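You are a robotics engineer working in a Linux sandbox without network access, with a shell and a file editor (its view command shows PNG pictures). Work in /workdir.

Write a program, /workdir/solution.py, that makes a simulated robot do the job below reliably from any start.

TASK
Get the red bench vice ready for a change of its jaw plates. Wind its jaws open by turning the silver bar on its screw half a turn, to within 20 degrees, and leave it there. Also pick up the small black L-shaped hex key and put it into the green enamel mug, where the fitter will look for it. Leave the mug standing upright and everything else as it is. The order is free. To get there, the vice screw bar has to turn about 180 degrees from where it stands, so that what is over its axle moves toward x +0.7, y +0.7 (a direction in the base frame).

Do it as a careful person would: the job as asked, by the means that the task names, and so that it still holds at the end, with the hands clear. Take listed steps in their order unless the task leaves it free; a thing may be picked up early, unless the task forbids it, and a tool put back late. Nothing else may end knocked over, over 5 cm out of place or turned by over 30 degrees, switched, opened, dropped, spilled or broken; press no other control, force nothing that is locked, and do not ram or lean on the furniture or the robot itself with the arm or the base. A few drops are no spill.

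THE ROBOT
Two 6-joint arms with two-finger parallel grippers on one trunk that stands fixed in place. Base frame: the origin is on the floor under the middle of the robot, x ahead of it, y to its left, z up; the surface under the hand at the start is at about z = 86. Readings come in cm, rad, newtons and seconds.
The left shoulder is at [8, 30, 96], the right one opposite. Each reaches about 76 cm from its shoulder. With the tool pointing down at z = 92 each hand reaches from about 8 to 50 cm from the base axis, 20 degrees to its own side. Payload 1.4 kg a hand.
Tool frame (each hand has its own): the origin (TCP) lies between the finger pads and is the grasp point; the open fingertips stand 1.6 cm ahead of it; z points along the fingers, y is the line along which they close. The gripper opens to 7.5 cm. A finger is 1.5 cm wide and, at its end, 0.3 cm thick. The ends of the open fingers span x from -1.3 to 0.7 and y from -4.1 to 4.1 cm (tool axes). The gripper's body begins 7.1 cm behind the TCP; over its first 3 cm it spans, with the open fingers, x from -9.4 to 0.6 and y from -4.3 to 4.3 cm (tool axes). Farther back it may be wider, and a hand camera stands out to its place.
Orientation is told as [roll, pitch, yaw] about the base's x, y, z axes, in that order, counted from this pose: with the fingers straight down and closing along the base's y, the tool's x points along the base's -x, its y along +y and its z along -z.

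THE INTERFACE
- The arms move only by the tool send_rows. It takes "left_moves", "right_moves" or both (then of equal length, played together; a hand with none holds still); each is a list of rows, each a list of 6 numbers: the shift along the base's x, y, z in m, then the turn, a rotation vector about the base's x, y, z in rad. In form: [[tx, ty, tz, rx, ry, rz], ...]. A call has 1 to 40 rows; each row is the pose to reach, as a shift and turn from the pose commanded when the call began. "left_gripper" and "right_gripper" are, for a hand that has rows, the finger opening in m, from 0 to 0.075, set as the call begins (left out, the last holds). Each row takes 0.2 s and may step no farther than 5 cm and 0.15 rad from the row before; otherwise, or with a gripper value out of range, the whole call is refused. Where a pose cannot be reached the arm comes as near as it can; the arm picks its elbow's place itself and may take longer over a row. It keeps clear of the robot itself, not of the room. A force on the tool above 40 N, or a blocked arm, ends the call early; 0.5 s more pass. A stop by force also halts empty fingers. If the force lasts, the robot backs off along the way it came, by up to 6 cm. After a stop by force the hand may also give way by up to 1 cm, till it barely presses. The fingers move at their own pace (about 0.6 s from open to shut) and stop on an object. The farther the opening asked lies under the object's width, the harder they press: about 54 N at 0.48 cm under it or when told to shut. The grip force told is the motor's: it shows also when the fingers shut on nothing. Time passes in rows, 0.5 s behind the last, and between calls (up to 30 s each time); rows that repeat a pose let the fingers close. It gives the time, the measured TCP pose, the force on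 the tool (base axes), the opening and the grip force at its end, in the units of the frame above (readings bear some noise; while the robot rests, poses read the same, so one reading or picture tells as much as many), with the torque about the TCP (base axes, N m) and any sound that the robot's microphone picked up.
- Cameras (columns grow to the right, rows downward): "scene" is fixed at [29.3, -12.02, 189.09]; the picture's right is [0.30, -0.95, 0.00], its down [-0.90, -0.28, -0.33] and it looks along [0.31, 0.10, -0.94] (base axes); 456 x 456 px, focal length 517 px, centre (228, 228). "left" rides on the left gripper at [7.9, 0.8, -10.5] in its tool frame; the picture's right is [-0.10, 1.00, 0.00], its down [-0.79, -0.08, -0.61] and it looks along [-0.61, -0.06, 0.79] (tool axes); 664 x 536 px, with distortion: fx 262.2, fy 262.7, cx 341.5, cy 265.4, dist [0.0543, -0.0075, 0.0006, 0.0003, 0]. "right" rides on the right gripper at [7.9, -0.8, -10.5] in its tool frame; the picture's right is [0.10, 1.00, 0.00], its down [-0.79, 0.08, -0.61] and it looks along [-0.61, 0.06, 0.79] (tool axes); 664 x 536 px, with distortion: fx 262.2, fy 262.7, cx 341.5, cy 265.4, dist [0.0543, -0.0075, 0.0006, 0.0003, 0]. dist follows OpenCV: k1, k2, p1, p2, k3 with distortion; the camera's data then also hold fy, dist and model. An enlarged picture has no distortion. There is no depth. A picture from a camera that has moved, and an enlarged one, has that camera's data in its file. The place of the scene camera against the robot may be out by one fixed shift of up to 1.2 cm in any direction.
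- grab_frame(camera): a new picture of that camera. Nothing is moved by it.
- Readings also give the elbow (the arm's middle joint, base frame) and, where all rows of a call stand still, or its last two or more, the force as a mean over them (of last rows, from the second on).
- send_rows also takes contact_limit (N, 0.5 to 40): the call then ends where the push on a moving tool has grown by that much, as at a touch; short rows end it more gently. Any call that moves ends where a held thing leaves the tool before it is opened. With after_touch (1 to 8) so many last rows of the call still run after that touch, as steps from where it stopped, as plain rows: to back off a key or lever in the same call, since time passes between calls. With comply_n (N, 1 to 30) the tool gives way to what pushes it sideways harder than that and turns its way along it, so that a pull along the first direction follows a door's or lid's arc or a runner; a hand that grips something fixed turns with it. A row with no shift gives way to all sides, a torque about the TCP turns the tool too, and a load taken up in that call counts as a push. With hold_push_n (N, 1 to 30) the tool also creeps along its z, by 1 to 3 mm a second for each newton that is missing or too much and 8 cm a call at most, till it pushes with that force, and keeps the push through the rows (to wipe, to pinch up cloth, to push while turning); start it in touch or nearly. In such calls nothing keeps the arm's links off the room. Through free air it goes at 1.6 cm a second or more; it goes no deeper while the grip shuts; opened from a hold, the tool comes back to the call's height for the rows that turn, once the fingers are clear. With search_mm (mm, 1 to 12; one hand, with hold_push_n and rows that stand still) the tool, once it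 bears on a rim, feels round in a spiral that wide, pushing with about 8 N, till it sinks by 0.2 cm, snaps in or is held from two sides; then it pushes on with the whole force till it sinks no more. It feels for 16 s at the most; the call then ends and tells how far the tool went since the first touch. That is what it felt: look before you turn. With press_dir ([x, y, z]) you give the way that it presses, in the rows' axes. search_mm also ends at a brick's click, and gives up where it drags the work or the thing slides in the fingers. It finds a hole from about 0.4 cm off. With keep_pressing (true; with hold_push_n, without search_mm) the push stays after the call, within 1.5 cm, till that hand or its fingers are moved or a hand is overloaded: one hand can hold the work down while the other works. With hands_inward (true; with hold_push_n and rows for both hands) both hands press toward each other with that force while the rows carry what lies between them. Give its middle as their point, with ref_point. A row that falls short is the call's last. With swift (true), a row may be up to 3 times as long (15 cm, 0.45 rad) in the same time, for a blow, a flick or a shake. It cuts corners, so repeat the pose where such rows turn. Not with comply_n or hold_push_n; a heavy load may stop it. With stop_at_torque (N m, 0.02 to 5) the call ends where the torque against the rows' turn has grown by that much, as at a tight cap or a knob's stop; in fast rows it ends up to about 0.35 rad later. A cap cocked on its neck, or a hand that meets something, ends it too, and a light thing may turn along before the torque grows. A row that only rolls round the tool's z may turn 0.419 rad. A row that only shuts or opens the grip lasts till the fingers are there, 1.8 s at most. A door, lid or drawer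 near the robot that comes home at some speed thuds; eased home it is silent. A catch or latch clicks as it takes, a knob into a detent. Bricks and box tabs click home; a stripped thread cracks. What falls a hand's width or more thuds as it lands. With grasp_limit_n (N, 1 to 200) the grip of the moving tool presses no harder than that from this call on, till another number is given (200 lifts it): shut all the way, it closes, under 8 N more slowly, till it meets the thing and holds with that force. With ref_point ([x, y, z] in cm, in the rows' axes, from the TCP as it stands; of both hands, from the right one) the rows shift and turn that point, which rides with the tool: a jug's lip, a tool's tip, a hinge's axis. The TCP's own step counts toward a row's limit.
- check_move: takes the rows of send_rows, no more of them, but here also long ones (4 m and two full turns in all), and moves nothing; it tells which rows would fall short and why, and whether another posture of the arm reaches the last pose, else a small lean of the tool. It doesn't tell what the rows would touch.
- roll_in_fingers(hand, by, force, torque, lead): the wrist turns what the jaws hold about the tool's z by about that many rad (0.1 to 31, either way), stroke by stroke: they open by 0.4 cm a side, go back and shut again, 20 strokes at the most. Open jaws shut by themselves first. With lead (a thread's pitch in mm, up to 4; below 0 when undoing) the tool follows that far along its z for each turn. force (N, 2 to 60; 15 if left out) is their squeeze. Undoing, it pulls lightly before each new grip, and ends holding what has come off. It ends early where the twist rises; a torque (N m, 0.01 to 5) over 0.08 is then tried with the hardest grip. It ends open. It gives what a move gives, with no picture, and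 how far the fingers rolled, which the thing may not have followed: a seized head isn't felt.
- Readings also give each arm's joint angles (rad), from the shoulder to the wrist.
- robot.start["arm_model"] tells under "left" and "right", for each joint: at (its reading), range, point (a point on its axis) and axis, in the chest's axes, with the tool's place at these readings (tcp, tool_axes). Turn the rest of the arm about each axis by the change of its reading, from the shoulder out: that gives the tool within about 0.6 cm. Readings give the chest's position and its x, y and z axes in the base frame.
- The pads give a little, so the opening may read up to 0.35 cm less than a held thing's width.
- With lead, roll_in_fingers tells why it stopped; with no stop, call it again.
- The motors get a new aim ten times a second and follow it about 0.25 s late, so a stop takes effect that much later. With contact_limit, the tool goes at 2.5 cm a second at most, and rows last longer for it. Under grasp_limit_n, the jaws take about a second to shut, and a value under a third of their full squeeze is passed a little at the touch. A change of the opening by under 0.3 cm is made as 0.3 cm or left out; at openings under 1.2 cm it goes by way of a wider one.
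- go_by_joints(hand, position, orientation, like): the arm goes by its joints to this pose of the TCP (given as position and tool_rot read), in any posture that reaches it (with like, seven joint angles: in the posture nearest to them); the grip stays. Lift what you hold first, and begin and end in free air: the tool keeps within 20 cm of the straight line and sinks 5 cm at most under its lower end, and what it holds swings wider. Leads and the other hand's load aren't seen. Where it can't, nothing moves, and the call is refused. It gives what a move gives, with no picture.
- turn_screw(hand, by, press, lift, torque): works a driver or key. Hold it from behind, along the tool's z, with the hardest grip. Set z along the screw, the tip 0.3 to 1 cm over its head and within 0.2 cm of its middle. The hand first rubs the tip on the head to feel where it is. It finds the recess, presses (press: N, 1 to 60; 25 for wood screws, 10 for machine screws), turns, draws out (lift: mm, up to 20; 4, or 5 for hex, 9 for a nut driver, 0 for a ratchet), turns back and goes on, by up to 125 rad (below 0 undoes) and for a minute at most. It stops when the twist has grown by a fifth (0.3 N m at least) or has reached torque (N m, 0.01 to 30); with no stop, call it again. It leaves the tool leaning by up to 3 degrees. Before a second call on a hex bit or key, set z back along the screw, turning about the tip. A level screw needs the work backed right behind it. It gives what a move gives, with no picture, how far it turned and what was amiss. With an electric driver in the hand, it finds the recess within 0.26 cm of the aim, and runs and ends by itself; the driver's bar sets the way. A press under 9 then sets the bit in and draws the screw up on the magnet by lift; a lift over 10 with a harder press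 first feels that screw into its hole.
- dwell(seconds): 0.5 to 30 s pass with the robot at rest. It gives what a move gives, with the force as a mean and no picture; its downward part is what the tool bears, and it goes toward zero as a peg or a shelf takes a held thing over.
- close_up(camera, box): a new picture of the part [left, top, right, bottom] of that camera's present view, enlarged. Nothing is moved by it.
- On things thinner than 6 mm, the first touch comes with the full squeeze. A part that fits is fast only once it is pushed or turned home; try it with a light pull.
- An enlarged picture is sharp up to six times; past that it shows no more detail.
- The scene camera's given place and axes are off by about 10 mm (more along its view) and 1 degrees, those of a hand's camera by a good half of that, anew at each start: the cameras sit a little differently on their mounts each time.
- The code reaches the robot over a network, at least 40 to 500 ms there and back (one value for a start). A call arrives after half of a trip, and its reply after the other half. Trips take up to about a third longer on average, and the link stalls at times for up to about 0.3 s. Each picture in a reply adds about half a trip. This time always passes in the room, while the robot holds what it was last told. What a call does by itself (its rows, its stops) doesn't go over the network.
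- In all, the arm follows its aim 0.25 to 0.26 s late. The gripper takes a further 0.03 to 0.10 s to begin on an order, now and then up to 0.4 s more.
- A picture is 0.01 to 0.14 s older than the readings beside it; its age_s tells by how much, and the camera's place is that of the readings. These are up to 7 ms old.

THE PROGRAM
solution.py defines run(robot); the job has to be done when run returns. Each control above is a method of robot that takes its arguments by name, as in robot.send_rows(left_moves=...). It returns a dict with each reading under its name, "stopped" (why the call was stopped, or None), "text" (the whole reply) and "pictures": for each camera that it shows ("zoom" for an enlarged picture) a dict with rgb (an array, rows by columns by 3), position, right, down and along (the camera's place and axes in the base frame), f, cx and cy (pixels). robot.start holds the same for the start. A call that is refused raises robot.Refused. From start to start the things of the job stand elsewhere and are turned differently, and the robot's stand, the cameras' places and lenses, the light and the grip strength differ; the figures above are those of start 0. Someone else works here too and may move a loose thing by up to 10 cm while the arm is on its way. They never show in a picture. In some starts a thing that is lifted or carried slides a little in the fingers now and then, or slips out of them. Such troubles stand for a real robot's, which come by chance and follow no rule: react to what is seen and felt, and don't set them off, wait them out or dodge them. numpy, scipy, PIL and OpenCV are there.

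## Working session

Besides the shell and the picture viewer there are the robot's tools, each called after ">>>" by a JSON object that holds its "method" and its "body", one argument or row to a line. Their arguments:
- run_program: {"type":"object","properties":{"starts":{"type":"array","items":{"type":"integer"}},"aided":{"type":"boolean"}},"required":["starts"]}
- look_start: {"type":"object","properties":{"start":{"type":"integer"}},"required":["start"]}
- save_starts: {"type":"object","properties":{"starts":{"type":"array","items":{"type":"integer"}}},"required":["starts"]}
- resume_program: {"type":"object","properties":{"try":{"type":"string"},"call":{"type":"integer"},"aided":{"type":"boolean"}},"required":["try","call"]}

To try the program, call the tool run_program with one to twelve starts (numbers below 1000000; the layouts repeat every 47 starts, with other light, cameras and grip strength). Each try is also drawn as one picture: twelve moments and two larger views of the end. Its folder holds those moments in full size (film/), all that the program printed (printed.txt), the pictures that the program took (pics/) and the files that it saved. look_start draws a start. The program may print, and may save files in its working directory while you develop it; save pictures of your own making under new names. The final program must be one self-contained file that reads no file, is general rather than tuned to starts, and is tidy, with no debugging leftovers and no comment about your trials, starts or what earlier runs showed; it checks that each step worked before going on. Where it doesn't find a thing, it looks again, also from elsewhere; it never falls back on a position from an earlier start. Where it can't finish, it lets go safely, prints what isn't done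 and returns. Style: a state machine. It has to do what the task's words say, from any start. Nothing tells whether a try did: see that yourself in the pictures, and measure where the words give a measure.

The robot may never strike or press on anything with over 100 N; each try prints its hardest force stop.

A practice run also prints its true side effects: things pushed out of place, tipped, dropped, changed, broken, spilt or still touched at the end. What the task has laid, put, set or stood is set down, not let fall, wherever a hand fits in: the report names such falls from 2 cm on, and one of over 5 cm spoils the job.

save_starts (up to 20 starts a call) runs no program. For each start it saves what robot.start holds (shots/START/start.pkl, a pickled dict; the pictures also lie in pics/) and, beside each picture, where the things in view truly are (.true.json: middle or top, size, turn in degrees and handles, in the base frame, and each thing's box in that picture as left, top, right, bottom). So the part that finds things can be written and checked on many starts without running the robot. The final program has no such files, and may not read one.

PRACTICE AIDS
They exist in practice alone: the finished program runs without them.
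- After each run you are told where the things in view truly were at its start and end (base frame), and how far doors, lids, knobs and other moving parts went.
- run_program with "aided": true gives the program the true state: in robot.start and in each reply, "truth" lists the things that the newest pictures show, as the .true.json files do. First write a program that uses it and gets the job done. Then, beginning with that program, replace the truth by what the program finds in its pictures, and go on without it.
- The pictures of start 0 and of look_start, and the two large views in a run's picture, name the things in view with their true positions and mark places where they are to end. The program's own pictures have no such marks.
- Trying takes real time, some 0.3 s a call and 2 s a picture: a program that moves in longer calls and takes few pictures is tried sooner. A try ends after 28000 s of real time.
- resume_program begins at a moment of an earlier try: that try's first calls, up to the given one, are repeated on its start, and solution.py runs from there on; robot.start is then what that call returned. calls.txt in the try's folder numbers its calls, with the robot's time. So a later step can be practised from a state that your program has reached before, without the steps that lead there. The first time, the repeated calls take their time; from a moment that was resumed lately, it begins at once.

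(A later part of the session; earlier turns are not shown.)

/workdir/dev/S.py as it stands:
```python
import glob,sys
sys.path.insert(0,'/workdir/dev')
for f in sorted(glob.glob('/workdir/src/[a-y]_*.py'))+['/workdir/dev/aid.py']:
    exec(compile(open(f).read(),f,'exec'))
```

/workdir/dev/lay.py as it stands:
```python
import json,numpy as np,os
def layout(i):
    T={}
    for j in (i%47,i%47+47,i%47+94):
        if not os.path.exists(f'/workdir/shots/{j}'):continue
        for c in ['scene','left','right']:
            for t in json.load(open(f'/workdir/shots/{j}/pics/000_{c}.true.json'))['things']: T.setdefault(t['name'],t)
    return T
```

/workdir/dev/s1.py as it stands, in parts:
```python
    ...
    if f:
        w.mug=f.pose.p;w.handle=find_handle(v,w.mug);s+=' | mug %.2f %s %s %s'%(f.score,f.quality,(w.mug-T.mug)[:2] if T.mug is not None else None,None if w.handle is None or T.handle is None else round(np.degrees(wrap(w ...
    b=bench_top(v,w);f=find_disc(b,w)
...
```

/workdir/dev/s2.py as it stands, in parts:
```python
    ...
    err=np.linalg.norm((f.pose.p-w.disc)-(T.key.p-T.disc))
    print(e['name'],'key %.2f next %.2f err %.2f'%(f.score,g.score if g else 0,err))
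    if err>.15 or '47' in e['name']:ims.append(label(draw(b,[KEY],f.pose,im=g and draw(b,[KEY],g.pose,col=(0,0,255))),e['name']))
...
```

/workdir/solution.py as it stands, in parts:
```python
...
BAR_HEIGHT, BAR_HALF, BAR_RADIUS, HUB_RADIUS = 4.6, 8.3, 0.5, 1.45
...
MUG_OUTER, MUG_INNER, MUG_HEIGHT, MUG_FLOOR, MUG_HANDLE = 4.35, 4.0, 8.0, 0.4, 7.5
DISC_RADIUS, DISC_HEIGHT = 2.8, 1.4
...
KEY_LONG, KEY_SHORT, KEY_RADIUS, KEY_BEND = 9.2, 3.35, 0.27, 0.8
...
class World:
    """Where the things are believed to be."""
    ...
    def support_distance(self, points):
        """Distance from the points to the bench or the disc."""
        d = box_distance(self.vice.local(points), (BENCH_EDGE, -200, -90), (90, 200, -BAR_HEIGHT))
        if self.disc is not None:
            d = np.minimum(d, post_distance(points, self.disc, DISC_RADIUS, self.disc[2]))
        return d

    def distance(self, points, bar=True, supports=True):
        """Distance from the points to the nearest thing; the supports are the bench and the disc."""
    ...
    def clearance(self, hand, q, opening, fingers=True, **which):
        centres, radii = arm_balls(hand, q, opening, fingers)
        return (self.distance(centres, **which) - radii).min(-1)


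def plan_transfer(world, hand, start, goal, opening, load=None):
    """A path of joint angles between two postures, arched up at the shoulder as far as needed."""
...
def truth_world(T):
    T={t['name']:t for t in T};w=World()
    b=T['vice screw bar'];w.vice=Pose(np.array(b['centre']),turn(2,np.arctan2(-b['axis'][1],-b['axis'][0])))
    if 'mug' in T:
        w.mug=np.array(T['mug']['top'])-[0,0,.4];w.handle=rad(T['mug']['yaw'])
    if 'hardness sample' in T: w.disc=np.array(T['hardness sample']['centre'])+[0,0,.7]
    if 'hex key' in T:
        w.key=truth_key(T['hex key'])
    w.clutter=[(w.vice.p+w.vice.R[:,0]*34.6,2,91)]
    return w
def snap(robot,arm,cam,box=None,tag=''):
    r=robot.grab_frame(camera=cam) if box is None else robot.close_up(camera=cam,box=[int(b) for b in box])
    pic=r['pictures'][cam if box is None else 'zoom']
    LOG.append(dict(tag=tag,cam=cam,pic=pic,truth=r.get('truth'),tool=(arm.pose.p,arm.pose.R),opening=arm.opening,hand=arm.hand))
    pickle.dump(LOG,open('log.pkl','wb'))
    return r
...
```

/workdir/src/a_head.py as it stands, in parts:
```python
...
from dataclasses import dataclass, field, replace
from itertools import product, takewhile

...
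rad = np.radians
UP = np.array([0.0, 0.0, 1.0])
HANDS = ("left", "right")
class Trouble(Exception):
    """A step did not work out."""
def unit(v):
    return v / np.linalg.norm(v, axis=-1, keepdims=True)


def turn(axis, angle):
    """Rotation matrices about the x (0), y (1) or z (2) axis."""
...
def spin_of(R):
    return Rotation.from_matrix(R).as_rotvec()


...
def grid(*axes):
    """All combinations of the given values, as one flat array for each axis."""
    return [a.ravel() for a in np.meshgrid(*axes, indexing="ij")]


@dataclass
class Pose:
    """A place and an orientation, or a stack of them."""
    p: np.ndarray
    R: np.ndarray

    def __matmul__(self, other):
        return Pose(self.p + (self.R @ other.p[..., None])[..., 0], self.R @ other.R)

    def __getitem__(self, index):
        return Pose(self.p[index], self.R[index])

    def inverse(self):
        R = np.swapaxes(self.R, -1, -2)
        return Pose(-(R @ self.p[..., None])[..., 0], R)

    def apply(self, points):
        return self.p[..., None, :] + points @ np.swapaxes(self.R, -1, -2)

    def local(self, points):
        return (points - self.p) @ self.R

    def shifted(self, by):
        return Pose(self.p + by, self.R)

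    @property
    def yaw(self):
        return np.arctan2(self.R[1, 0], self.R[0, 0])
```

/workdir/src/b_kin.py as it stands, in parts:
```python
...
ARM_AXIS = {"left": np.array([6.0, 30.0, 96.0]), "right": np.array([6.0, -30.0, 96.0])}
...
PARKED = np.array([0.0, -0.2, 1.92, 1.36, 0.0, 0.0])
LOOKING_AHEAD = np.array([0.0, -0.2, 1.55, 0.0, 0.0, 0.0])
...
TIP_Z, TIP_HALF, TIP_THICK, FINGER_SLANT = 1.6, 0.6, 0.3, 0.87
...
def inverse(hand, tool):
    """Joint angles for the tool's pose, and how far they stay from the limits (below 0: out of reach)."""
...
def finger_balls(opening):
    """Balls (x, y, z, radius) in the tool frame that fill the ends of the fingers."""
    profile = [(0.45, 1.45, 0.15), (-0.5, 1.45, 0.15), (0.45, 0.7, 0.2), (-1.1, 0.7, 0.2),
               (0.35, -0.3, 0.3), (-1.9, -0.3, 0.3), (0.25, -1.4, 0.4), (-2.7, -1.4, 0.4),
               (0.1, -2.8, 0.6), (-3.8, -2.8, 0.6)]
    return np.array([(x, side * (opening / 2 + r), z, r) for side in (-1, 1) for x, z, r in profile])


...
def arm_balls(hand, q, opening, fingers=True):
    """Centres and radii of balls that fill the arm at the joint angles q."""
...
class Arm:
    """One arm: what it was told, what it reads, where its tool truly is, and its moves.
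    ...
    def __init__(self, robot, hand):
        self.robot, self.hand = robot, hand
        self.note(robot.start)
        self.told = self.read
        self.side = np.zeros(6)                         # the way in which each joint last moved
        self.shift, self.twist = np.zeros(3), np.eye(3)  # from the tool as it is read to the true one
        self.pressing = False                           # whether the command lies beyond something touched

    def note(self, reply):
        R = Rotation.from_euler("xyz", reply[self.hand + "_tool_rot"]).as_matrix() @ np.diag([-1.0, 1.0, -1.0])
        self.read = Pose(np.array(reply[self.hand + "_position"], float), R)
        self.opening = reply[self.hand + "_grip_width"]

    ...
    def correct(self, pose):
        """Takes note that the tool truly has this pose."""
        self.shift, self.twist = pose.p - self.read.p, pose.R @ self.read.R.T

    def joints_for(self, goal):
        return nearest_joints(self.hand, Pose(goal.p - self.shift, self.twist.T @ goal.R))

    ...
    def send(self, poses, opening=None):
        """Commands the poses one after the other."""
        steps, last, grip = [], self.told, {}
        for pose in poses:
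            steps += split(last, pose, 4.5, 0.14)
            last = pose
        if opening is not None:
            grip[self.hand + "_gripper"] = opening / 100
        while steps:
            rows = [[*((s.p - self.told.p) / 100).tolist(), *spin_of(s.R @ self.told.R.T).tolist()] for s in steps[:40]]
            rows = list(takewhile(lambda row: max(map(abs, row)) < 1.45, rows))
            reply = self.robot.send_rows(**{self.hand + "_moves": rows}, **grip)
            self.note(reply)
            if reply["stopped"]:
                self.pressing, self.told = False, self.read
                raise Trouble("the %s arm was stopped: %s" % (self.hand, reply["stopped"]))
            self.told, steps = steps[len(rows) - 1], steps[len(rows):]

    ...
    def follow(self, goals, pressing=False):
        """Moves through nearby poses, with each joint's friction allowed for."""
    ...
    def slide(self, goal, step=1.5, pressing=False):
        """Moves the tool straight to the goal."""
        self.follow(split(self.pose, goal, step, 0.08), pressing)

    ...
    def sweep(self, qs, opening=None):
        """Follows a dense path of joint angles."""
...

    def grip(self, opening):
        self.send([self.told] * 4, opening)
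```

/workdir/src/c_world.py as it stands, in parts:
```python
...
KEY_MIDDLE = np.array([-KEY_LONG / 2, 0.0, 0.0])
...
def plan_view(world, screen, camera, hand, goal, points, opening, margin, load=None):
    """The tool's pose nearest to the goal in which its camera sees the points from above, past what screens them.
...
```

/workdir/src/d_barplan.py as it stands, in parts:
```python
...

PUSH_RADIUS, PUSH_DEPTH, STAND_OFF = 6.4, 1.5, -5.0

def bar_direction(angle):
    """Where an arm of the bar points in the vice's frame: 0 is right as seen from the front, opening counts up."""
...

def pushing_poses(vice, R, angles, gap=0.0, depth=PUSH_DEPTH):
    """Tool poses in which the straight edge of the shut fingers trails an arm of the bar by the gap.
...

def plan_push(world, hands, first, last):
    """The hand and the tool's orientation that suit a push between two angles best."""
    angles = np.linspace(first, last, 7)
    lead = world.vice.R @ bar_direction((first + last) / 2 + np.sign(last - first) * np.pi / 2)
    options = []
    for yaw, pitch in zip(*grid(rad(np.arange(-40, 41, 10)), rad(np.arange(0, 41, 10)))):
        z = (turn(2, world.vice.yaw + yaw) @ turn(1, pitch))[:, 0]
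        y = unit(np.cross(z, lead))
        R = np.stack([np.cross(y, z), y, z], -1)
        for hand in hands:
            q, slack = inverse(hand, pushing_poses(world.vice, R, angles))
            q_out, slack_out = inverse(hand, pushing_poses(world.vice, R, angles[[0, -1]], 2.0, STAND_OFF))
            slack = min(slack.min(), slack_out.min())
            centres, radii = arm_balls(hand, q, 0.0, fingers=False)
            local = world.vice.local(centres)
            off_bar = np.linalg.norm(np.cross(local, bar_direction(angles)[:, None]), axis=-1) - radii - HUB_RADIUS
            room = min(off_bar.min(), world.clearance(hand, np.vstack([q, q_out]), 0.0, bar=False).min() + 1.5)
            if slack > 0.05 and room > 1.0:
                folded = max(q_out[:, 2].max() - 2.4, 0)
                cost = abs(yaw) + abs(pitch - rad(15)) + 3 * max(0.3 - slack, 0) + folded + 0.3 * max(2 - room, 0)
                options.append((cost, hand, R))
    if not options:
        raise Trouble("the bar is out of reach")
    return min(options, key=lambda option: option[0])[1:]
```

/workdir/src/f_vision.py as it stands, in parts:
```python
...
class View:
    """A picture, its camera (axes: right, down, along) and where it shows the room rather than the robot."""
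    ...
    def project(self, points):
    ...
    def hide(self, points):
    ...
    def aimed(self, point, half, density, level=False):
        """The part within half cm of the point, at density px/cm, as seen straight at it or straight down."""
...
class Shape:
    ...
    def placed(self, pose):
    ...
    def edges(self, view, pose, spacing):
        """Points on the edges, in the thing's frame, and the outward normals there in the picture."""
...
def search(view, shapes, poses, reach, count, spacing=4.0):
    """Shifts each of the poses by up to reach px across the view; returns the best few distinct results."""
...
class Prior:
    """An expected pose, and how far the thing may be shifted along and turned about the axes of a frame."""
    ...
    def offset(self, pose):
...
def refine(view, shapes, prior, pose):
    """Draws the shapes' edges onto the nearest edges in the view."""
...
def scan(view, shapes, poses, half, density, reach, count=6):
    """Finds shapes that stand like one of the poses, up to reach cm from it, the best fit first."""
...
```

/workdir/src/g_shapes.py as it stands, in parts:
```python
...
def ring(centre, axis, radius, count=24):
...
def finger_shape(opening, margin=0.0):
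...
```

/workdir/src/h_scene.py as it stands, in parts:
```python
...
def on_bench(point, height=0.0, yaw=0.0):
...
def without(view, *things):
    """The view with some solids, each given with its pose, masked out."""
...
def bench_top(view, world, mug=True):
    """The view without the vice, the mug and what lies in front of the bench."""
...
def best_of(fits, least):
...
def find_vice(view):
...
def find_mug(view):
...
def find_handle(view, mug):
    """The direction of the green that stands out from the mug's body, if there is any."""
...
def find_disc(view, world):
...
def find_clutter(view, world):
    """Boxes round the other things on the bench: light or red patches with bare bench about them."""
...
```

```bash
cd /workdir && python3 - <<'E'
s=open('src/d_barplan.py').read()
a=s.index('def plan_push(')
s=s[:a]+'''@dataclass
class Stroke:
    """One push on an arm of the bar, with the tool's orientation kept."""
    hand: str
    R: np.ndarray
    first: float
    last: float
    cost: float


def strokes_between(world, first, last):
    """The reachable ways to push an arm of the bar from one angle to another."""
    angles = np.linspace(first, last + rad(8), 8)
    lead = world.vice.R @ bar_direction((first + last) / 2 + np.pi / 2)
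    for yaw, pitch in zip(*grid(rad(np.arange(-40, 41, 10)), rad(np.arange(0, 41, 10)))):
        z = (turn(2, world.vice.yaw + yaw) @ turn(1, pitch))[:, 0]
        y = unit(np.cross(z, lead))
        R = np.stack([np.cross(y, z), y, z], -1)
        for hand in HANDS:
            q, slack = inverse(hand, pushing_poses(world.vice, R, angles))
            q_out, slack_out = inverse(hand, pushing_poses(world.vice, R, angles[[0, -2]], PUSH_GAP, STAND_OFF))
            slack = min(slack.min(), slack_out.min())
            if slack < 0.03:
                continue
            centres, radii = arm_balls(hand, q, 0.0, fingers=False)
            off_bar = np.linalg.norm(np.cross(world.vice.local(centres), bar_direction(angles)[:, None]), axis=-1)
            room = min((off_bar - radii).min() - HUB_RADIUS,
                       world.clearance(hand, np.vstack([q, q_out]), 0.0, bar=False).min() + 1.5)
            if room > 1.0:
                folded = max(q_out[:, 2].max() - 2.4, 0)
                cost = abs(yaw) + abs(pitch - rad(15)) + 3 * max(0.3 - slack, 0) + folded + 0.3 * max(2 - room, 0)
                yield Stroke(hand, R, first, last, cost)


def plan_stroke(world, angle, target, hand=None):
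    """The best next push toward the target, with the given hand if that does about as well."""
    rest = target - angle
    for length in (rest if rest < rad(115) else rad(75), min(rest, rad(45))):
        strokes = [stroke for first in (angle, angle + np.pi) for stroke in strokes_between(world, first, first + length)]
        if strokes:
            return min(strokes, key=lambda stroke: stroke.cost - 0.4 * (stroke.hand == hand))
    raise Trouble("the bar is out of reach")


'''
s=s.replace("PUSH_RADIUS, PUSH_DEPTH, STAND_OFF = 6.4, 1.5, -5.0","PUSH_RADIUS, PUSH_DEPTH, PUSH_GAP, STAND_OFF = 6.2, 1.7, 1.8, -4.0")
open('src/d_barplan.py','w').write(s)
E
cat > src/e_keyplan.py <<'E'
# ------------------------------------------------------------------ planning for the key

KEY_POINTS = np.array([(-x, 0, 0) for x in np.linspace(KEY_LONG, 0.6, 7)]
                      + [(0, y, 0) for y in np.linspace(0.6, KEY_SHORT, 3)])
# Where the key may be gripped: the point, the leg's direction there, and what that costs.
GRIPS = [((-8.1, 0, 0), (1, 0, 0), 0.0), ((-6.5, 0, 0), (1, 0, 0), 0.0), ((-4.6, 0, 0), (1, 0, 0), 0.0),
         ((-3.2, 0, 0), (1, 0, 0), 0.5), ((-1.9, 0, 0), (1, 0, 0), 1.0), ((0, 2.1, 0), (0, -1, 0), 2.0)]
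GRIP_OPENING, FULL_BITE, RELEASE_OPENING = 2.2, 0.8, 1.6


@dataclass
class Grasp:
    hand: str
    tool: Pose
    opening: float
    held: Pose      # the key in the tool's frame, once the fingers have shut
    pinch: Pose     # the gripped point in the tool's frame, with x along the leg and y across the fingers
    bite: float     # how far the fingertips reach past the key's axis
    cost: float

    @property
    def away(self):
        """The way from which the fingers come."""
        return 3 * UP - 2 * self.tool.R[:, 2]


def tip_corners(opening):
    return np.array([(x, side * (opening / 2 + y), TIP_Z - back) for side in (-1, 1)
                     for back, y in ((0, 0), (0, TIP_THICK), (2, 0.5)) for x in (TIP_HALF, -TIP_HALF - FINGER_SLANT * back)])


def grasps_at(world, key, grip, opening, hands):
    """The reachable ways to take the key at one of its grips, with the fingers closing across the leg."""
    point, leg = key.p + key.R @ grip[0], key.R @ grip[1]
    tilt, lean, side = grid(rad(np.arange(-60, 61, 10)), rad(np.arange(-67.5, 68, 7.5)), [-1, 1])
    level = unit(np.cross(UP, leg))
    y = np.outer(np.cos(tilt), level) + np.outer(np.sin(tilt), np.cross(leg, level))
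    down = np.cross(y, leg)
    z = np.cos(lean)[:, None] * down + np.outer(np.sin(lean), leg)
    y = y * side[:, None]
    R = np.stack([np.cross(y, z), y, z], -1)
    tips = Pose(point - TIP_Z * z - down * (TIP_HALF * np.abs(np.sin(lean)))[:, None], R)
    corners, bite = np.vstack([tip_corners(opening), tip_corners(0.5)]), np.zeros(len(R))
    for depth in np.arange(0.05, FULL_BITE + 0.01, 0.05):
        free = world.support_distance(tips.shifted(down * depth).apply(corners)).min(-1) > -0.01
        bite = np.where(free & (bite > depth - 0.06), depth, bite)
    tool, fingers = tips.shifted(down * bite[:, None]), finger_balls(opening)
    for hand in hands:
        q, slack = inverse(hand, tool)
        slack = np.minimum(slack, inverse(hand, tool.shifted(3 * UP - 2 * z))[1])
        ok = np.flatnonzero((slack > 0.05) & (bite > 0.17))
        room = (world.distance(tool[ok].apply(fingers[:, :3]), supports=False) - fingers[:, 3]).min(-1) + 0.7
        room = np.minimum(room, world.clearance(hand, q[ok], opening, fingers=False))
        cost = (grip[2] + 2 * np.abs(tilt[ok]) + 0.5 * np.abs(lean[ok]) + 2 * (FULL_BITE - bite[ok])
                + 5 * np.maximum(0.2 - slack[ok], 0) + 0.7 * np.maximum(2.5 - room, 0))
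        for i, price in zip(ok[room > 1.0], cost[room > 1.0]):
            back = tool[i].inverse()
            pinch = back @ Pose(point, np.stack([leg, y[i], np.cross(leg, y[i])], -1))
            yield Grasp(hand, tool[i], opening, back @ key, pinch, bite[i], price)


def grasps_of(world, hands):
    """The ways to take the key, the surest first. Fingers that close askew swing it round into line."""
    grasps = []
    for grip, skew in product(GRIPS, rad([0, 15, -15, 30, -30, 45, -45])):
        point = world.key.p + world.key.R @ grip[0]
        key = Pose(point, turn(2, skew)) @ world.key.shifted(-point)
        if skew == 0 or world.distance(key.apply(KEY_POINTS) + 0.5 * UP).min() > 0.4:
            price = grip[2] + 2.5 * abs(skew)
            grasps += grasps_at(world, key, (*grip[:2], price), GRIP_OPENING + 2.0 * np.tan(abs(skew)), hands)
    return sorted(grasps, key=lambda grasp: grasp.cost)


@dataclass
class Placing:
    tool: Pose
    lift: float     # how far the key's lowest point stays over the mug's floor
    cost: float

    @property
    def above(self):
        """The tool's pose in which the key hangs clear over the rim."""
        return self.tool.shifted(UP * (MUG_HEIGHT + 1.5 - self.lift))


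def plan_placing(world, hand, held):
    """How the held key is set deepest and safest into the mug, if at all."""
    toward = world.mug - ARM_AXIS[hand]
    pitch, swing, roll = grid(rad(np.arange(80, 181, 5)), rad(np.arange(-45, 46, 15)), rad(np.arange(-110, 111, 10)))
    R = turn(2, np.arctan2(toward[1], toward[0])) @ turn(1, pitch) @ turn(0, swing) @ turn(2, roll)
    R = R[np.abs((R @ held.R[:, 0])[:, 2]) > np.cos(rad(55))]
    points = held.apply(KEY_POINTS) @ np.swapaxes(R, 1, 2)
    height = points[..., 2] - points[..., 2].min(1, keepdims=True)
    best = None
    for lift in np.arange(0.4, 5.0, 0.5):
        if best is not None and best.cost < lift:
            break
        inside = (height + lift + MUG_FLOOR + KEY_RADIUS < MUG_HEIGHT + 0.5)[..., None]
        middle = (np.where(inside, points, np.inf).min(1) + np.where(inside, points, -np.inf).max(1)) / 2
        play = MUG_INNER - KEY_RADIUS - (np.linalg.norm((points - middle[:, None])[..., :2], axis=-1) * inside[..., 0]).max(1)
        middle[:, 2] = points[..., 2].min(1) - lift - MUG_FLOOR - KEY_RADIUS
        tool = Pose(world.mug - middle, R)
        q, slack = inverse(hand, tool)
        slack = np.minimum(slack, inverse(hand, Placing(tool, lift, 0.0).above)[1])
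        ok = np.flatnonzero((slack > 0.04) & (play > 0.6))
        room = np.minimum(world.clearance(hand, q[ok], RELEASE_OPENING, fingers=False) - 0.7,
                          world.clearance(hand, q[ok], RELEASE_OPENING))
        cost = (lift + 1.5 * np.maximum(2.0 - play[ok], 0) + 5 * np.maximum(0.15 - slack[ok], 0)
                + 2 * np.maximum(1.2 - room, 0))[room > 0.2]
        if len(cost) and (best is None or cost.min() < best.cost):
            best = Placing(tool[ok[room > 0.2][cost.argmin()]], lift, cost.min())
    return best


def plan_pick(world, hands=HANDS):
    """The best grasp from which the key can go straight into the mug, if there is one."""
    best, least, known = None, np.inf, {}
    for grasp in grasps_of(world, hands):
        if grasp.cost > least:
            break
        kind = (grasp.hand, *np.round(grasp.held.local(grasp.pinch.p)), *np.round(grasp.held.R[:, 0], 1))
        if kind not in known:
            known[kind] = plan_placing(world, grasp.hand, grasp.held)
        if known[kind] is not None and grasp.cost + known[kind].cost < least:
            best, least = grasp, grasp.cost + known[kind].cost
    return best


E
cat > src/i_cameras.py <<'E'
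# ------------------------------------------------------------------ the cameras


@dataclass
class Target:
    """Something by which a hand finds its place: its shapes in the frame of its pose, and points that span it."""
    name: str
    shapes: list
    pose: Pose
    points: np.ndarray
    screen: World = None    # what may stand in the line of sight


def key_target(world):
    shapes, points = [KEY], world.key.apply(KEY_POINTS)
    if world.disc is not None and np.linalg.norm(points - world.disc, axis=1).min() < 8:
        shapes.append(replace(DISC, weight=0.7).placed(world.key.inverse() @ Pose(world.disc, np.eye(3))))
        points = np.vstack([points, ring(world.disc, UP, DISC_RADIUS, 6)])
    return Target("key", shapes, world.key, points, replace(world, clutter=[], other_arm=None))


def mug_target(world):
    points = np.vstack([ring(world.mug + z * UP, UP, MUG_OUTER + 0.5, count) for z, count in ((MUG_HEIGHT, 12), (2, 4))])
    return Target("mug", [MUG_RIM, MUG_BODY], Pose(world.mug, np.eye(3)), points)


def vice_target(world):
    points = np.vstack([ring((0, 0, 0), (1, 0, 0), 6.0, 10), [(0, 0, 0), (5, -7, 7), (5, 7, 7), (7, -8, -4), (7, 8, -4)]])
    return Target("vice", [VICE, HUB], world.vice, world.vice.apply(points))


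class Cameras:
    """Pictures as views, with the robot masked out and the cameras' places corrected."""

    def __init__(self, robot, arms):
        self.robot, self.arms = robot, arms
        self.scene = View.of(robot.start["pictures"]["scene"])
        self.scene_shift = np.zeros(3)
        self.mounts = {}
        for hand, arm in arms.items():
            view = View.of(robot.start["pictures"][hand])
            self.mounts[hand] = replace(view, pose=arm.read.inverse() @ view.pose)

    def from_above(self, point=None, half=None):
        """The scene camera's whole picture, or an enlarged one of what lies within half cm of the point."""
        if point is None:
            view = View.of(self.robot.grab_frame(camera="scene")["pictures"]["scene"])
        else:
            point, size = point - self.scene_shift, self.scene.size
            half = int(np.clip(half * self.scene.focal[0] / self.scene.pose.local(point)[2], size.min() / 12, size.min() / 2))
            middle = np.clip(self.scene.project(point), half, size - half).astype(int)
            box = [*(middle - half).tolist(), *(middle + half).tolist()]
            view = View.of(self.robot.close_up(camera="scene", box=box)["pictures"]["zoom"])
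        view.pose = view.pose.shifted(self.scene_shift)
        for arm in self.arms.values():
            for centre, radius in zip(*arm_balls(arm.hand, arm.q, arm.opening)):
                view.hide(ring(centre, centre - view.pose.p, radius + 1.5, 10))
        return view

    def in_tool(self, hand, opening):
        """A hand's camera in the tool's frame, with the gripper masked out."""
        return without(self.mounts[hand], (finger_shape(opening, 0.12).solids + [GRIPPER_BODY], ORIGIN))

    def picture(self, arm):
        reply = self.robot.grab_frame(camera=arm.hand)
        arm.note(reply)
        return np.asarray(reply["pictures"][arm.hand]["rgb"], np.float32)

    def from_hand(self, arm):
        rgb, view = self.picture(arm), self.in_tool(arm.hand, arm.opening)
        return replace(view, rgb=rgb, pose=arm.pose @ view.pose)

    def shows(self, arm, points):
        """The share of the points that the hand's camera has in view."""
        view = self.in_tool(arm.hand, arm.opening)
        return view.shows(view.project(arm.pose.local(points))).mean()

    def calibrate(self, arm):
        """Finds where the camera sits from the open fingers in its picture; False if they show poorly."""
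        view = without(replace(self.mounts[arm.hand], rgb=self.picture(arm)), ([GRIPPER_BODY], ORIGIN))
        prior = Prior(ORIGIN, view.pose, np.r_[0.35, 0.35, 0.8, rad([0.5, 0.5, 0.5])])
        fit = locate(view, [finger_shape(arm.opening)], prior, -UP, 7.5, 11, 1.5, 30)
        if fit.quality[0] > 0.65:
            self.mounts[arm.hand].pose = fit.pose.inverse() @ view.pose
        return fit.quality[0] > 0.65


E
python3 - <<'E'
s=open('/workdir/src/a_head.py').read()
s=s.replace("from itertools import","from enum import Enum, auto\nfrom itertools import")
s=s.rstrip()+'''


ORIGIN = Pose(np.zeros(3), np.eye(3))


def angle_between(first, second):
    return np.linalg.norm(spin_of(first.R @ second.R.T))


'''
open('/workdir/src/a_head.py','w').write(s)
s=open('/workdir/src/b_kin.py').read()
s=s.replace('''        self.pressing = False                           # whether''','''        self.sighted = (None, self.read)                # what the camera last found, and from where
        self.pressing = False                           # whether''')
s=s.replace('''    def grip(self, opening):
''','''    def touch_down(self, goal):
        """Lowers the tool in small steps until the fingertips bear on what they are to rest on at the goal."""
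        heights = []
        for depth in np.arange(-0.4, 2.5, 0.3):
            self.follow([goal.shifted(-depth * UP)], pressing=True)
            heights.append(self.read.p[2])
            if depth > 0.3 and heights[-3] - heights[-1] < 0.25:
                return self.correct(self.pose.shifted(UP * (goal.p[2] - self.pose.p[2])))
        raise Trouble("the fingers found nothing under them")

    def grip(self, opening):
''')
open('/workdir/src/b_kin.py','w').write(s)
E
cat > src/j_job.py <<'E'
# ------------------------------------------------------------------ the job

HALF_TURN, BAR_CLOSE_ENOUGH, BAR_TOLERANCE = np.pi, rad(7), rad(18)
KEY_TRIES, BAR_TRIES, MOST_STEPS = 10, 5, 200


class State(Enum):
    PREPARE = auto()
    SURVEY = auto()
    APPROACH_KEY = auto()
    GRASP_KEY = auto()
    CARRY_KEY = auto()
    INSERT_KEY = auto()
    WATCH_BAR = auto()
    PUSH_BAR = auto()
    RECOVER = auto()
    FINISH = auto()
    DONE = auto()


class Job:
    """The state machine. Each state is a method that checks its work and returns the next state."""

    def __init__(self, robot):
        self.robot = robot
        self.arms = {hand: Arm(robot, hand) for hand in HANDS}
        self.cameras = Cameras(robot, self.arms)
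        self.world = World()
        self.registered = False     # whether a hand's camera has tied the scene camera to the arms
        self.arm = None             # the arm at work
        self.way_out = None         # where its tool has to go before it can travel
        self.grasp = None
        self.held = None            # the key in that tool's frame, while it is carried
        self.stroke = None
        self.bar_start = None
        self.bar_angle = 0.0
        self.key_done = self.bar_done = False
        self.key_tries = self.bar_tries = 0

    def run(self):
        state = State.PREPARE
        for _ in range(MOST_STEPS):
            state = self.step(state)
            if state is State.DONE:
                return
        self.step(State.FINISH)

    def step(self, state):
        try:
            return getattr(self, state.name.lower())()
        except (Trouble, self.robot.Refused) as trouble:
            print("%s: %s" % (state.name, trouble))
            if self.key_open:
                self.key_tries += 1
            else:
                self.bar_tries += 1
            return State.RECOVER

    @property
    def key_open(self):
        return not self.key_done and self.key_tries < KEY_TRIES

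    # ---- moving

    def load(self, arm):
        return self.held.apply(KEY_POINTS) if self.held is not None and arm is self.arm else None

    def other(self, arm):
        return self.arms[HANDS[1 - HANDS.index(arm.hand)]]

    def go(self, arm, q, opening=None):
        """Takes the arm to a posture, round the things and the other arm."""
        other = self.other(arm)
        world = replace(self.world, other_arm=arm_balls(other.hand, other.q, other.opening))
        if np.abs(q - arm.q).max() > 0.03:
            width = max(arm.opening, opening or 0.0)
            arm.sweep(plan_transfer(world, arm.hand, arm.q, q, width, self.load(arm), 4.0 if self.registered else 7.0), opening)
        elif opening is not None:
            arm.grip(opening)

    def park(self, arm, outward=0.0):
        self.go(arm, PARKED + np.eye(6)[0] * (outward if arm.hand == "left" else -outward))

    def travel(self, arm, pose, opening=None):
        """Takes the tool to a pose; the other arm makes way."""
        q, other = arm.joints_for(pose), self.other(arm)
        centres, radii = arm_balls(arm.hand, np.linspace(arm.q, q, 5), arm.opening)
        for outward in (0.0, 0.4, 0.8):
            balls = arm_balls(other.hand, PARKED + np.eye(6)[0] * (outward if other.hand == "left" else -outward), 0.0)
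            if (np.linalg.norm(centres[..., None, :] - balls[0], axis=-1) - radii[:, None] - balls[1]).min() > 9:
                break
        if outward > abs(other.q[0]) + 0.1 or np.abs(other.q - PARKED)[1:].max() > 0.1:
            self.park(other, outward)
        self.go(arm, q, opening)

    def work_with(self, hand):
        self.arm = self.arms[hand]
        return self.arm

    # ---- looking with a hand

    def sight(self, arm, target):
        """Fits the target to the hand's picture and learns from that where the tool truly is."""
        name, read = arm.sighted
        far = min(np.linalg.norm(arm.read.p - read.p) / 25 + angle_between(arm.read, read) / 0.7, 1.0)
        far = far if name == target.name else 1.0
        shift = 0.3 + 0.7 * far if self.registered else 2.0
        prior = Prior(target.pose, Pose(arm.pose.p, np.eye(3)), np.r_[[shift] * 3, [rad(1.2 + 2.3 * far)] * 3])
        view = self.cameras.from_hand(arm)
        middle = (target.points.min(0) + target.points.max(0)) / 2
        half = np.linalg.norm(target.points - middle, axis=1).max() * (1.6 if target.name == "vice" else 1.15)
        density = min(view.focal[0] / np.linalg.norm(middle - view.pose.p) / 1.8, 9.0)
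        fit = locate(view, target.shapes, prior, middle, half, density, 3.2 * shift)
        if fit.quality[0] < 0.42 or fit.score < 0.35:
            raise Trouble("the %s is not where it was seen before" % target.name)
        correction = target.pose @ fit.pose.inverse()
        arm.correct(correction @ arm.pose)
        arm.sighted = (target.name, arm.read)
        return replace(view, pose=correction @ view.pose)

    def sight_again(self, arm, target):
        if self.cameras.shows(arm, target.points) > 0.75:
            self.sight(arm, target)

    def look_at(self, arm, target, goal, opening=None):
        """Sights the target from near the goal and moves the map to suit; returns the view and how far it moved."""
        width = arm.opening if opening is None else opening
        camera = self.cameras.in_tool(arm.hand, width)
        margin = 2.0 if self.registered else 5.5
        pose = plan_view(self.world, target.screen, camera, arm.hand, goal, target.points, width, margin, self.load(arm))
        self.travel(arm, pose, opening)
        view = self.sight(arm, target)
        by = -arm.shift * (1, 1, 0)
        arm.shift += by
        self.world.shift(by)
        self.cameras.scene_shift += by
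        self.registered = True
        return replace(view, pose=view.pose.shifted(by)), np.linalg.norm(by)

    # ---- looking over the bench

    def lookouts(self):
        """Ways to get pictures of the bench, the easiest first; each takes a point and a half width."""
        for outward in (0.0, 0.6):
            for arm in self.arms.values():
                self.park(arm, outward)
            yield self.cameras.from_above
        for (reach, inward), arm in product(((30, 0.5), (40, 0.7), (40, 0.1), (30, 1.1)), self.arms.values()):
            heading = turn(2, -inward if arm.hand == "left" else inward)
            pose = Pose(ARM_AXIS[arm.hand], heading) @ Pose(np.array([reach + 14.0, 0.0, 17.0]), turn(1, rad(125)))
            self.travel(arm, pose)
            view = self.cameras.from_hand(arm)
            yield lambda point=None, half=None: view
            self.park(arm)

    def map_bench(self, look):
        """Finds the vice, the mug and what else stands there; False unless both are found."""
        world, view = self.world, look()
        if world.vice is None:
            fit = find_vice(view)
            if fit is None:
                return False
            close = look(fit.pose.p + 8 * fit.pose.R[:, 0], 17)
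            world.vice = scan(close, [VICE, BAR, HUB], [fit.pose], 12, 6, 1.0, 1)[0].pose
        fit = find_mug(bench_top(view, world, mug=False))
        if fit is None:
            return False
        close = look(fit.pose.p + 5 * UP, 11)
        world.mug = scan(close, [MUG_BODY, MUG_RIM], [fit.pose], 7, 8, 1.0, 1)[0].pose.p
        world.handle = find_handle(close, world.mug)
        self.key_done = self.held is None and key_in_mug(close, world.mug) > 0.55
        view = bench_top(view, world)
        fit = find_disc(view, world)
        world.disc = None if fit is None else fit.pose.p
        world.clutter = find_clutter(view, world)
        return True

    def map_key(self, look):
        """Searches the bench for the key, starting at the disc; False unless it is found."""
        world = self.world
        spots = [(spot, 19) for spot in world.vice.apply(np.stack(grid([18, 42], [-19, 5, -43], [-BAR_HEIGHT]), -1))]
        if world.disc is not None:
            spots = [(world.disc, 10), (world.disc, 20)] + spots
        for spot, half in spots:
            view = bench_top(look(spot, half), world)
            fit = find_key(view, world, spot, half - 5)
            if fit is None or fit.score < 0.33:
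                continue
            if world.disc is not None:
                close = look(world.disc, 10) if half > 10 else view
                disc = best_of(scan(close, [DISC], [Pose(world.disc, np.eye(3))], 4, 9, 0.8, 1), 0.5)
                world.disc = world.disc if disc is None else disc.pose.p
            middle = fit.pose.p + fit.pose.R @ KEY_MIDDLE
            fit = find_key(bench_top(look(middle, 9), world), world, middle, 2)
            if fit is not None and fit.score > 0.5:
                world.key = fit.pose
                return True
        return False

    # ---- the key in the hand

    def check_hold(self):
        if self.arm.opening < 0.15:
            self.held = None
            raise Trouble("the key is not in the fingers")

    def measure_hold(self):
        """Sees how the key lies in the fingers, where they don't hide it; returns by how far its ends moved."""
        arm, before = self.arm, self.held.apply(KEY_POINTS)
        view = replace(self.cameras.in_tool(arm.hand, arm.opening), rgb=self.cameras.picture(arm))
        self.check_hold()
        prior = Prior(self.held, self.grasp.pinch, np.r_[0.6, 0.08, 0.3, rad([15, 18, 2])])
        fit = locate(view, [KEY], prior, before.mean(0), 8, 8, 0.4, 400)
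        if fit.quality[0] > 0.55 and fit.share[0] > 0.55:
            self.held = fit.pose
        return np.linalg.norm(self.held.apply(KEY_POINTS) - before, axis=1).max()

    def placing(self):
        placing = plan_placing(self.world, self.arm.hand, self.held)
        if placing is None:
            self.put_back()
            raise Trouble("the key lay badly in the fingers for the mug")
        return placing

    def put_back(self):
        """Lays the key down where it was taken from."""
        arm, goal = self.arm, self.grasp.tool
        goal = goal.shifted(UP * max(0.5 - self.world.support_distance((goal @ self.held).apply(KEY_POINTS)).min(), 0.2))
        self.way_out = goal.shifted(self.grasp.away)
        self.travel(arm, self.way_out)
        arm.slide(goal, 0.7)
        arm.grip(GRIP_OPENING)
        self.held = None

    # ---- the states

    def prepare(self):
        for arm in self.arms.values():
            arm.slide(arm.pose.shifted(UP * max(99 - arm.pose.p[2], 0)), 3.0)
            for heading in (0.0, -0.4, 0.4):
                self.go(arm, LOOKING_AHEAD + np.eye(6)[0] * heading, 7.5)
                if self.cameras.calibrate(arm):
                    break
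            self.park(arm)
        return State.SURVEY

    def survey(self):
        for look in self.lookouts():
            if self.map_bench(look):
                if self.key_done:
                    return State.WATCH_BAR
                if self.held is not None:
                    return State.CARRY_KEY
                if self.map_key(look):
                    return State.APPROACH_KEY
        self.key_tries += KEY_TRIES // 2
        raise Trouble("the vice, the mug or the key is nowhere to be seen")

    def approach_key(self):
        self.grasp = plan_pick(self.world)
        if self.grasp is None:
            raise Trouble("the key is out of reach")
        arm, registered = self.work_with(self.grasp.hand), self.registered
        _, moved = self.look_at(arm, key_target(self.world), self.grasp.tool.shifted(self.grasp.away), self.grasp.opening)
        if moved > 1.5 or not registered:
            return State.APPROACH_KEY
        self.grasp = plan_pick(self.world, [arm.hand])
        return State.APPROACH_KEY if self.grasp is None else State.GRASP_KEY

    def grasp_key(self):
        arm, grasp, target = self.arm, self.grasp, key_target(self.world)
        self.travel(arm, grasp.tool.shifted(grasp.away), grasp.opening)
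        self.way_out = grasp.tool.shifted(grasp.away)
        for part in (1.0, 0.4):
            arm.reach(grasp.tool.shifted(part * grasp.away))
            self.sight_again(arm, target)
        arm.reach(grasp.tool.shifted(0.3 * grasp.away))
        if grasp.bite < 0.5:
            arm.touch_down(grasp.tool)
        else:
            arm.reach(grasp.tool, step=0.7)
        arm.grip(0.0)
        self.held = grasp.held
        self.check_hold()
        arm.slide(grasp.tool.shifted(2.5 * UP), 0.8)
        arm.slide(self.way_out.shifted(1.5 * UP))
        self.way_out = None
        self.measure_hold()
        return State.CARRY_KEY

    def carry_key(self):
        _, moved = self.look_at(self.arm, mug_target(self.world), self.placing().above)
        return State.CARRY_KEY if max(moved, self.measure_hold()) > 2.0 else State.INSERT_KEY

    def insert_key(self):
        arm, placing = self.arm, self.placing()
        self.travel(arm, placing.above)
        self.way_out = placing.above
        self.sight_again(arm, mug_target(self.world))
        arm.reach(placing.above, 0.3)
        if self.measure_hold() > 1.0:
            return State.INSERT_KEY
        arm.reach(placing.tool, 0.6, 1.0)
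        arm.grip(RELEASE_OPENING)
        self.held = None
        arm.slide(placing.above)
        self.way_out = None
        return State.SURVEY

    def watch_bar(self):
        if self.stroke is None:
            self.stroke = plan_stroke(self.world, self.bar_angle, self.bar_angle + HALF_TURN)
        arm, stroke, registered = self.work_with(self.stroke.hand), self.stroke, self.registered
        goal = pushing_poses(self.world.vice, stroke.R, stroke.first, PUSH_GAP, STAND_OFF)
        view, moved = self.look_at(arm, vice_target(self.world), goal, 0.0)
        self.bar_angle = find_bar(view, self.world.vice, self.bar_angle)
        if self.bar_start is None:
            self.bar_start = self.bar_angle
        rest = self.bar_start + HALF_TURN - self.bar_angle
        self.bar_done = abs(rest) < BAR_TOLERANCE
        if rest < BAR_CLOSE_ENOUGH:
            return State.FINISH
        self.stroke = plan_stroke(self.world, self.bar_angle, self.bar_start + HALF_TURN, arm.hand)
        return State.PUSH_BAR if self.stroke.hand == arm.hand and registered and moved < 2 else State.WATCH_BAR

    def push_bar(self):
        arm, stroke, vice = self.arm, self.stroke, self.world.vice
        outside = pushing_poses(vice, stroke.R, stroke.first, PUSH_GAP, STAND_OFF)
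        self.travel(arm, outside, 0.0)
        self.sight_again(arm, vice_target(self.world))
        arm.reach(outside, 0.3)
        angles = np.arange(stroke.first - rad(20), stroke.last + rad(45), rad(1))
        arc = pushing_poses(vice, stroke.R, angles)
        self.way_out, self.bar_done = outside, False
        arm.reach(pushing_poses(vice, stroke.R, stroke.first, PUSH_GAP), 0.3)
        aim = reached = stroke.first
        try:
            for _ in range(5):
                way = np.linspace(aim, min(aim + stroke.last - reached, angles[-1]), int((stroke.last - reached) / rad(6)) + 2)
                poses, aim = pushing_poses(vice, stroke.R, way), way[-1]
                arm.follow([poses[i] for i in range(len(way))], pressing=True)
                reached = angles[np.linalg.norm(arc.p - arm.pose.p, axis=1).argmin()]
                if reached > stroke.last - rad(2):
                    break
        finally:
            reached = angles[np.linalg.norm(arc.p - arm.pose.p, axis=1).argmin()]
            self.bar_angle += reached - stroke.first
            self.way_out = pushing_poses(vice, stroke.R, reached, PUSH_GAP, STAND_OFF)
            self.stroke = replace(stroke, first=reached)
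        arm.slide(pushing_poses(vice, stroke.R, reached, 1.0))
        arm.slide(self.way_out)
        self.way_out = None
        if reached < stroke.first + (stroke.last - stroke.first) / 3:
            raise Trouble("the bar did not follow the fingers")
        return State.WATCH_BAR

    def recover(self):
        way_out, self.way_out = self.way_out, None
        if way_out is not None:
            self.arm.slide(way_out)
        if self.held is not None:
            self.check_hold()
        if self.key_open:
            return State.SURVEY
        if self.bar_tries >= BAR_TRIES or self.world.vice is None:
            return State.FINISH
        if self.held is not None:
            self.put_back()
            return State.RECOVER
        return State.WATCH_BAR

    def finish(self):
        try:
            for arm in self.arms.values():
                self.park(arm)
        except (Trouble, self.robot.Refused) as trouble:
            print("The arms are not parked: %s." % trouble)
        if not self.key_done:
            print("Not done: the hex key is not in the mug.")
        if not self.bar_done:
            print("Not done: the bar is not seen at half a turn.")
        if self.key_done and self.bar_done:
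            print("Done: the key is in the mug and the bar has turned %.0f degrees." % np.degrees(self.bar_angle - self.bar_start))
        return State.DONE


def run(robot):
    Job(robot).run()
E
python3 - <<'E'
s=open('/workdir/src/h_scene.py').read()
s+='''def find_bar(view, vice, expected):
    """The bar's angle, within a quarter turn of the one expected."""
    middle = vice.p
    poses = [vice @ Pose(np.zeros(3), turn(0, -angle)) for angle in expected + rad(np.arange(-88, 90, 4))]
    starts = search(view.aimed(middle, 13, 6), [BAR, HUB], poses, 3, 4)
    fine = view.aimed(middle, 13, 10)
    spread = np.r_[0.3, 0.3, 0.3, rad([8, 1, 1])]
    fit = best_of([refine(fine, [BAR, HUB], Prior(start, start, spread), start) for start in starts], 0.25)
    if fit is None:
        raise Trouble("the bar does not show")
    return -spin_of(vice.R.T @ fit.pose.R @ turn(0, expected))[0] + expected


'''
open('/workdir/src/h_scene.py','w').write(s)
E
cat > dev/dbg.py <<'E'
# ---- development hooks (not part of the final program)
import pickle,time
np.set_printoptions(precision=2,suppress=True,linewidth=200)
G=dict(n=0,truth={},job=None,t=0)
def L(*a): open('log.txt','a').write(' '.join(str(x) for x in a)+'\n')
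class Spy:
    def __init__(s,r):
        s.r=r;s.start=r.start;s.Refused=r.Refused;s.see(r.start);s.calls=0
    def see(s,rep):
        for t in rep.get('truth') or []:G['truth'][t['name']]=t
        G['t']=rep['t'];G['reply']=rep
    def __getattr__(s,n):
        def f(**k):
            rep=getattr(s.r,n)(**k);s.see(rep);s.calls+=1
            if n=='send_rows':
                h='left' if 'left_moves' in k else 'right';a=G['job'].arms[h]
                open('moves.txt','a').write('%d t%.0f %s rows %d last %s pos %s F %s w %.2f %s\n'%(s.calls,rep['t'],h[0],len(k[h+'_moves']),np.array(k[h+'_moves'][-1][:3])*100,np.array(rep[h+'_position']),np.array(rep[h+'_force']),rep[h+'_grip_width'],rep['stopped'] or ''))
            return rep
        return f
def save(view,shapes,pose,tag,before=None):
    G['n']+=1
    im=np.ascontiguousarray(np.clip(view.rgb[...,::-1]*np.where(view.seen>0,1,.7)[...,None],0,255).astype('u1'))
    for p,col in((before,(255,0,255)),(pose,(0,255,255))):
        if p is not None:
            for s in shapes:
                for x,y in view.project(p.apply(s.edges(view,p,6)[0])): cv2.circle(im,(int(round(x)),int(round(y))),1 if p is pose else 0,col,-1)
    for c,t in(((0,0,0),3),((0,255,255),1)):cv2.putText(im,'%d %s'%(G['n'],tag),(3,18),0,.6,c,t)
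    cv2.imwrite('o%03d.jpg'%G['n'],im);return G['n']
def plain(x):
    if isinstance(x,(Pose,View,Prior,Shape,World)):return (type(x).__name__,{k:(v.astype('u1') if k=='rgb' else plain(v)) for k,v in vars(x).items()})
    if isinstance(x,(list,tuple)):return [plain(v) for v in x]
    return x
_locate=locate
def locate(view,shapes,prior,*a):
    f=_locate(view,shapes,prior,*a);n=save(view,shapes,f.pose,'%s %s'%(f.quality,f.share),prior.pose);o=prior.offset(f.pose)
    pickle.dump(plain([view,shapes,prior,*a]),open('o%03d.pkl'%n,'wb'))
    L('   fit',n,sys._getframe(1).f_code.co_name,'q',f.quality,'sh',f.share,'s %.2f'%f.score,'d',o[:3],np.degrees(o[3:]).round(1),'prior %.1f'%prior.spread[0]);return f
import sys
_fk=find_key
def find_key(view,world,middle,reach):
    f=_fk(view,world,middle,reach);n=save(view,[KEY],f and f.pose,'key %.2f'%(f.score if f else 0));pickle.dump(plain([view,world,middle,reach]),open('o%03d.pkl'%n,'wb'))
    L('   findkey',n,reach,f and '%.2f %s yaw %.0f'%(f.score,f.pose.p,np.degrees(f.pose.yaw)));return f
_km=key_in_mug
def key_in_mug(view,mug):
    s=_km(view,mug);L('   inmug',save(view,[MUG_RIM],on_bench(mug),'mug %.2f'%s),'%.2f'%s,mug);return s
_fb=find_bar
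def find_bar(view,vice,e):
    a=_fb(view,vice,e);L('   bar',save(view,[BAR],vice@Pose(np.zeros(3),turn(0,-a)),'bar'),'exp %.0f got %.1f'%(np.degrees(e),np.degrees(a)),'true',G['truth'].get('vice screw bar',{}).get('now'));return a
_step=Job.step
def step(self,state):
    G['job']=self;L(state.name,'t%.0f'%G['t'],'call',self.robot.calls);t=time.process_time();r=_step(self,state)
    g=self.grasp
    if state.name=='APPROACH_KEY' and g:L('   grasp',g.hand,'at',g.held.local(g.pinch.p).round(1),'leg in tool',g.pinch.R[:,0],'y.z %.2f'%g.tool.R[2,1],'open %.1f bite %.2f cost %.1f'%(g.opening,g.bite,g.cost))
    if self.arm and state.name!='SURVEY':L('   arm',self.arm.hand[0],'shift',self.arm.shift,'twist',np.degrees(spin_of(self.arm.twist)).round(1),'scene',self.cameras.scene_shift,'w %.2f'%self.arm.opening,'cpu %.0f'%(time.process_time()-t))
    pickle.dump(plain(self.world),open('world%03d.pkl'%self.robot.calls,'wb'))
    return r
Job.step=step
_pl=Job.placing
def pl(self):
    p=_pl(self);L('   placing lift %.1f cost %.1f'%(p.lift,p.cost));return p
Job.placing=pl
_print=print
def print(*a):_print(*a);L('!!',*a)
def run(robot): Job(Spy(robot)).run()
E
cat > dev/mk.sh <<'E'
#!/bin/sh
cd /workdir; if [ "$1" = final ]; then cat src/[a-y]_*.py > solution.py; else cat src/[a-y]_*.py dev/dbg.py > solution.py; fi; python3 -c "import solution" && wc -l solution.py; rm -rf __pycache__
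E
chmod +x dev/mk.sh; dev/mk.sh
cat > dev/p3.py <<'E'
from S import *
from lay import layout
import time
for i in range(47):
    w=truth_world(layout(i).values());t=time.time()
    s1=plan_stroke(w,0,np.pi);s2=plan_stroke(w,s1.last-s1.first,np.pi,s1.hand)
    s='%d %s%.0f %s%.0f-%.0f'%(i,s1.hand[0],np.degrees(s1.first),s2.hand[0],np.degrees(s2.first),np.degrees(s2.last))
    if w.mug is None or w.key is None or w.disc is None: print(s,end=' | ');continue
    g=plan_pick(w);p=g and plan_placing(w,g.hand,g.held)
    print(s,g and '%s x%.0f o%.1f c%.1f l%.1f c%.1f'%(g.hand[0],g.held.local(g.pinch.p)[0],g.opening,g.cost,p.lift,p.cost),'%.0fs'%(time.time()-t),end=' | ')
E
python3 dev/p3.py
```

```text
1672 solution.py
0 l180 l75-180 r x-8 o2.2 c0.5 l0.4 c0.4 2s | 1 r0 r75-180 l x-0 o2.2 c2.7 l0.4 c0.4 1s | 2 l180 l75-180 r x-8 o2.2 c1.1 l0.9 c0.9 4s | 3 r180 r75-180 r x-8 o2.2 c0.4 l2.4 c2.6 3s | 4 l180 l75-180 r x-8 o2.2 c0.5 l0.9 c1.5 3s | 5 r180 r75-180 None 1s | 6 l180 l75-180 l x-8 o3.4 c2.7 l2.9 c3.4 6s | 7 l180 l75-180 r x-8 o2.2 c0.1 l0.4 c0.4 2s | 8 l180 l75-180 r x-8 o2.2 c0.4 l0.4 c0.4 1s | 9 r0 r75-180 l x-8 o2.2 c2.0 l0.9 c1.0 3s | 10 l180 l75-180 r x-8 o2.2 c0.3 l0.4 c0.4 2s | 11 r0 r75-180 l x-0 o2.2 c2.8 l0.4 c0.4 2s | 12 r180 r75-180 l x-8 o2.2 c0.4 l0.9 c1.3 4s | 13 l180 l75-180 r x-8 o2.2 c1.0 l0.4 c0.4 1s | 14 l180 l75-180 r x-8 o2.2 c0.5 l0.4 c0.4 2s | 15 r180 r75-180 r x-8 o2.2 c0.4 l1.9 c2.4 5s | 16 r180 r75-180 l x-8 o2.2 c0.5 l1.9 c1.9 2s | 17 r0 r75-180 l x-2 o2.2 c3.4 l0.4 c0.7 1s | 18 r180 r75-180 r x-8 o2.2 c0.5 l2.9 c3.1 3s | 19 r0 r75-180 l x-8 o2.2 c2.3 l1.4 c1.7 3s | 20 r0 r75-180 l x0 o2.2 c2.6 l0.4 c0.4 1s | 21 l180 l75-180 r x-8 o2.2 c0.6 l1.4 c1.9 4s | 22 l180 l75-180 | 23 r180 r75-180 l x-8 o2.2 c0.5 l1.9 c2.4 5s | 24 r180 r75-180 | 25 l180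 l75-180 r x-8 o2.2 c0.4 l0.4 c0.4 1s | 26 r180 r75-180 None 1s | 27 r180 r75-180 l x-8 o2.2 c0.5 l2.9 c3.4 5s | 28 r180 r75-180 r x-8 o3.4 c1.7 l0.4 c0.5 5s | 29 r0 r75-180 l x-2 o2.2 c3.3 l0.4 c0.4 2s | 30 r0 r75-180 l x0 o2.2 c2.6 l0.4 c0.4 1s | 31 r180 r75-180 r x-8 o2.2 c0.6 l1.9 c2.1 3s | 32 r180 r75-180 r x-8 o2.2 c0.5 l2.4 c2.7 5s | 33 r180 r75-180 l x-8 o2.2 c0.4 l1.9 c2.2 3s | 34 l180 l75-180 l x-8 o2.2 c0.4 l1.9 c2.1 5s | 35 r0 r75-180 | 36 r0 r75-180 l x-2 o3.4 c4.6 l0.4 c0.5 1s | 37 l180 l75-180 r x-8 o2.2 c0.5 l0.4 c0.5 2s | 38 l180 l75-180 r x-8 o2.2 c0.4 l0.4 c0.4 2s | 39 r0 r75-180 l x-8 o2.2 c2.4 l0.9 c1.1 2s | 40 r180 r75-180 l x-8 o2.2 c0.4 l0.4 c0.4 2s | 41 r180 r75-180 r x-8 o2.2 c0.6 l2.9 c3.2 3s | 42 l180 l75-180 | 43 r180 r75-180 r x-8 o2.2 c0.5 l0.9 c1.1 3s | 44 r0 r75-180 l x0 o2.2 c2.6 l0.4 c0.4 1s | 45 l180 l75-180 r x-8 o2.2 c0.1 l0.4 c0.4 2s | 46 l180 l75-180 | 
```

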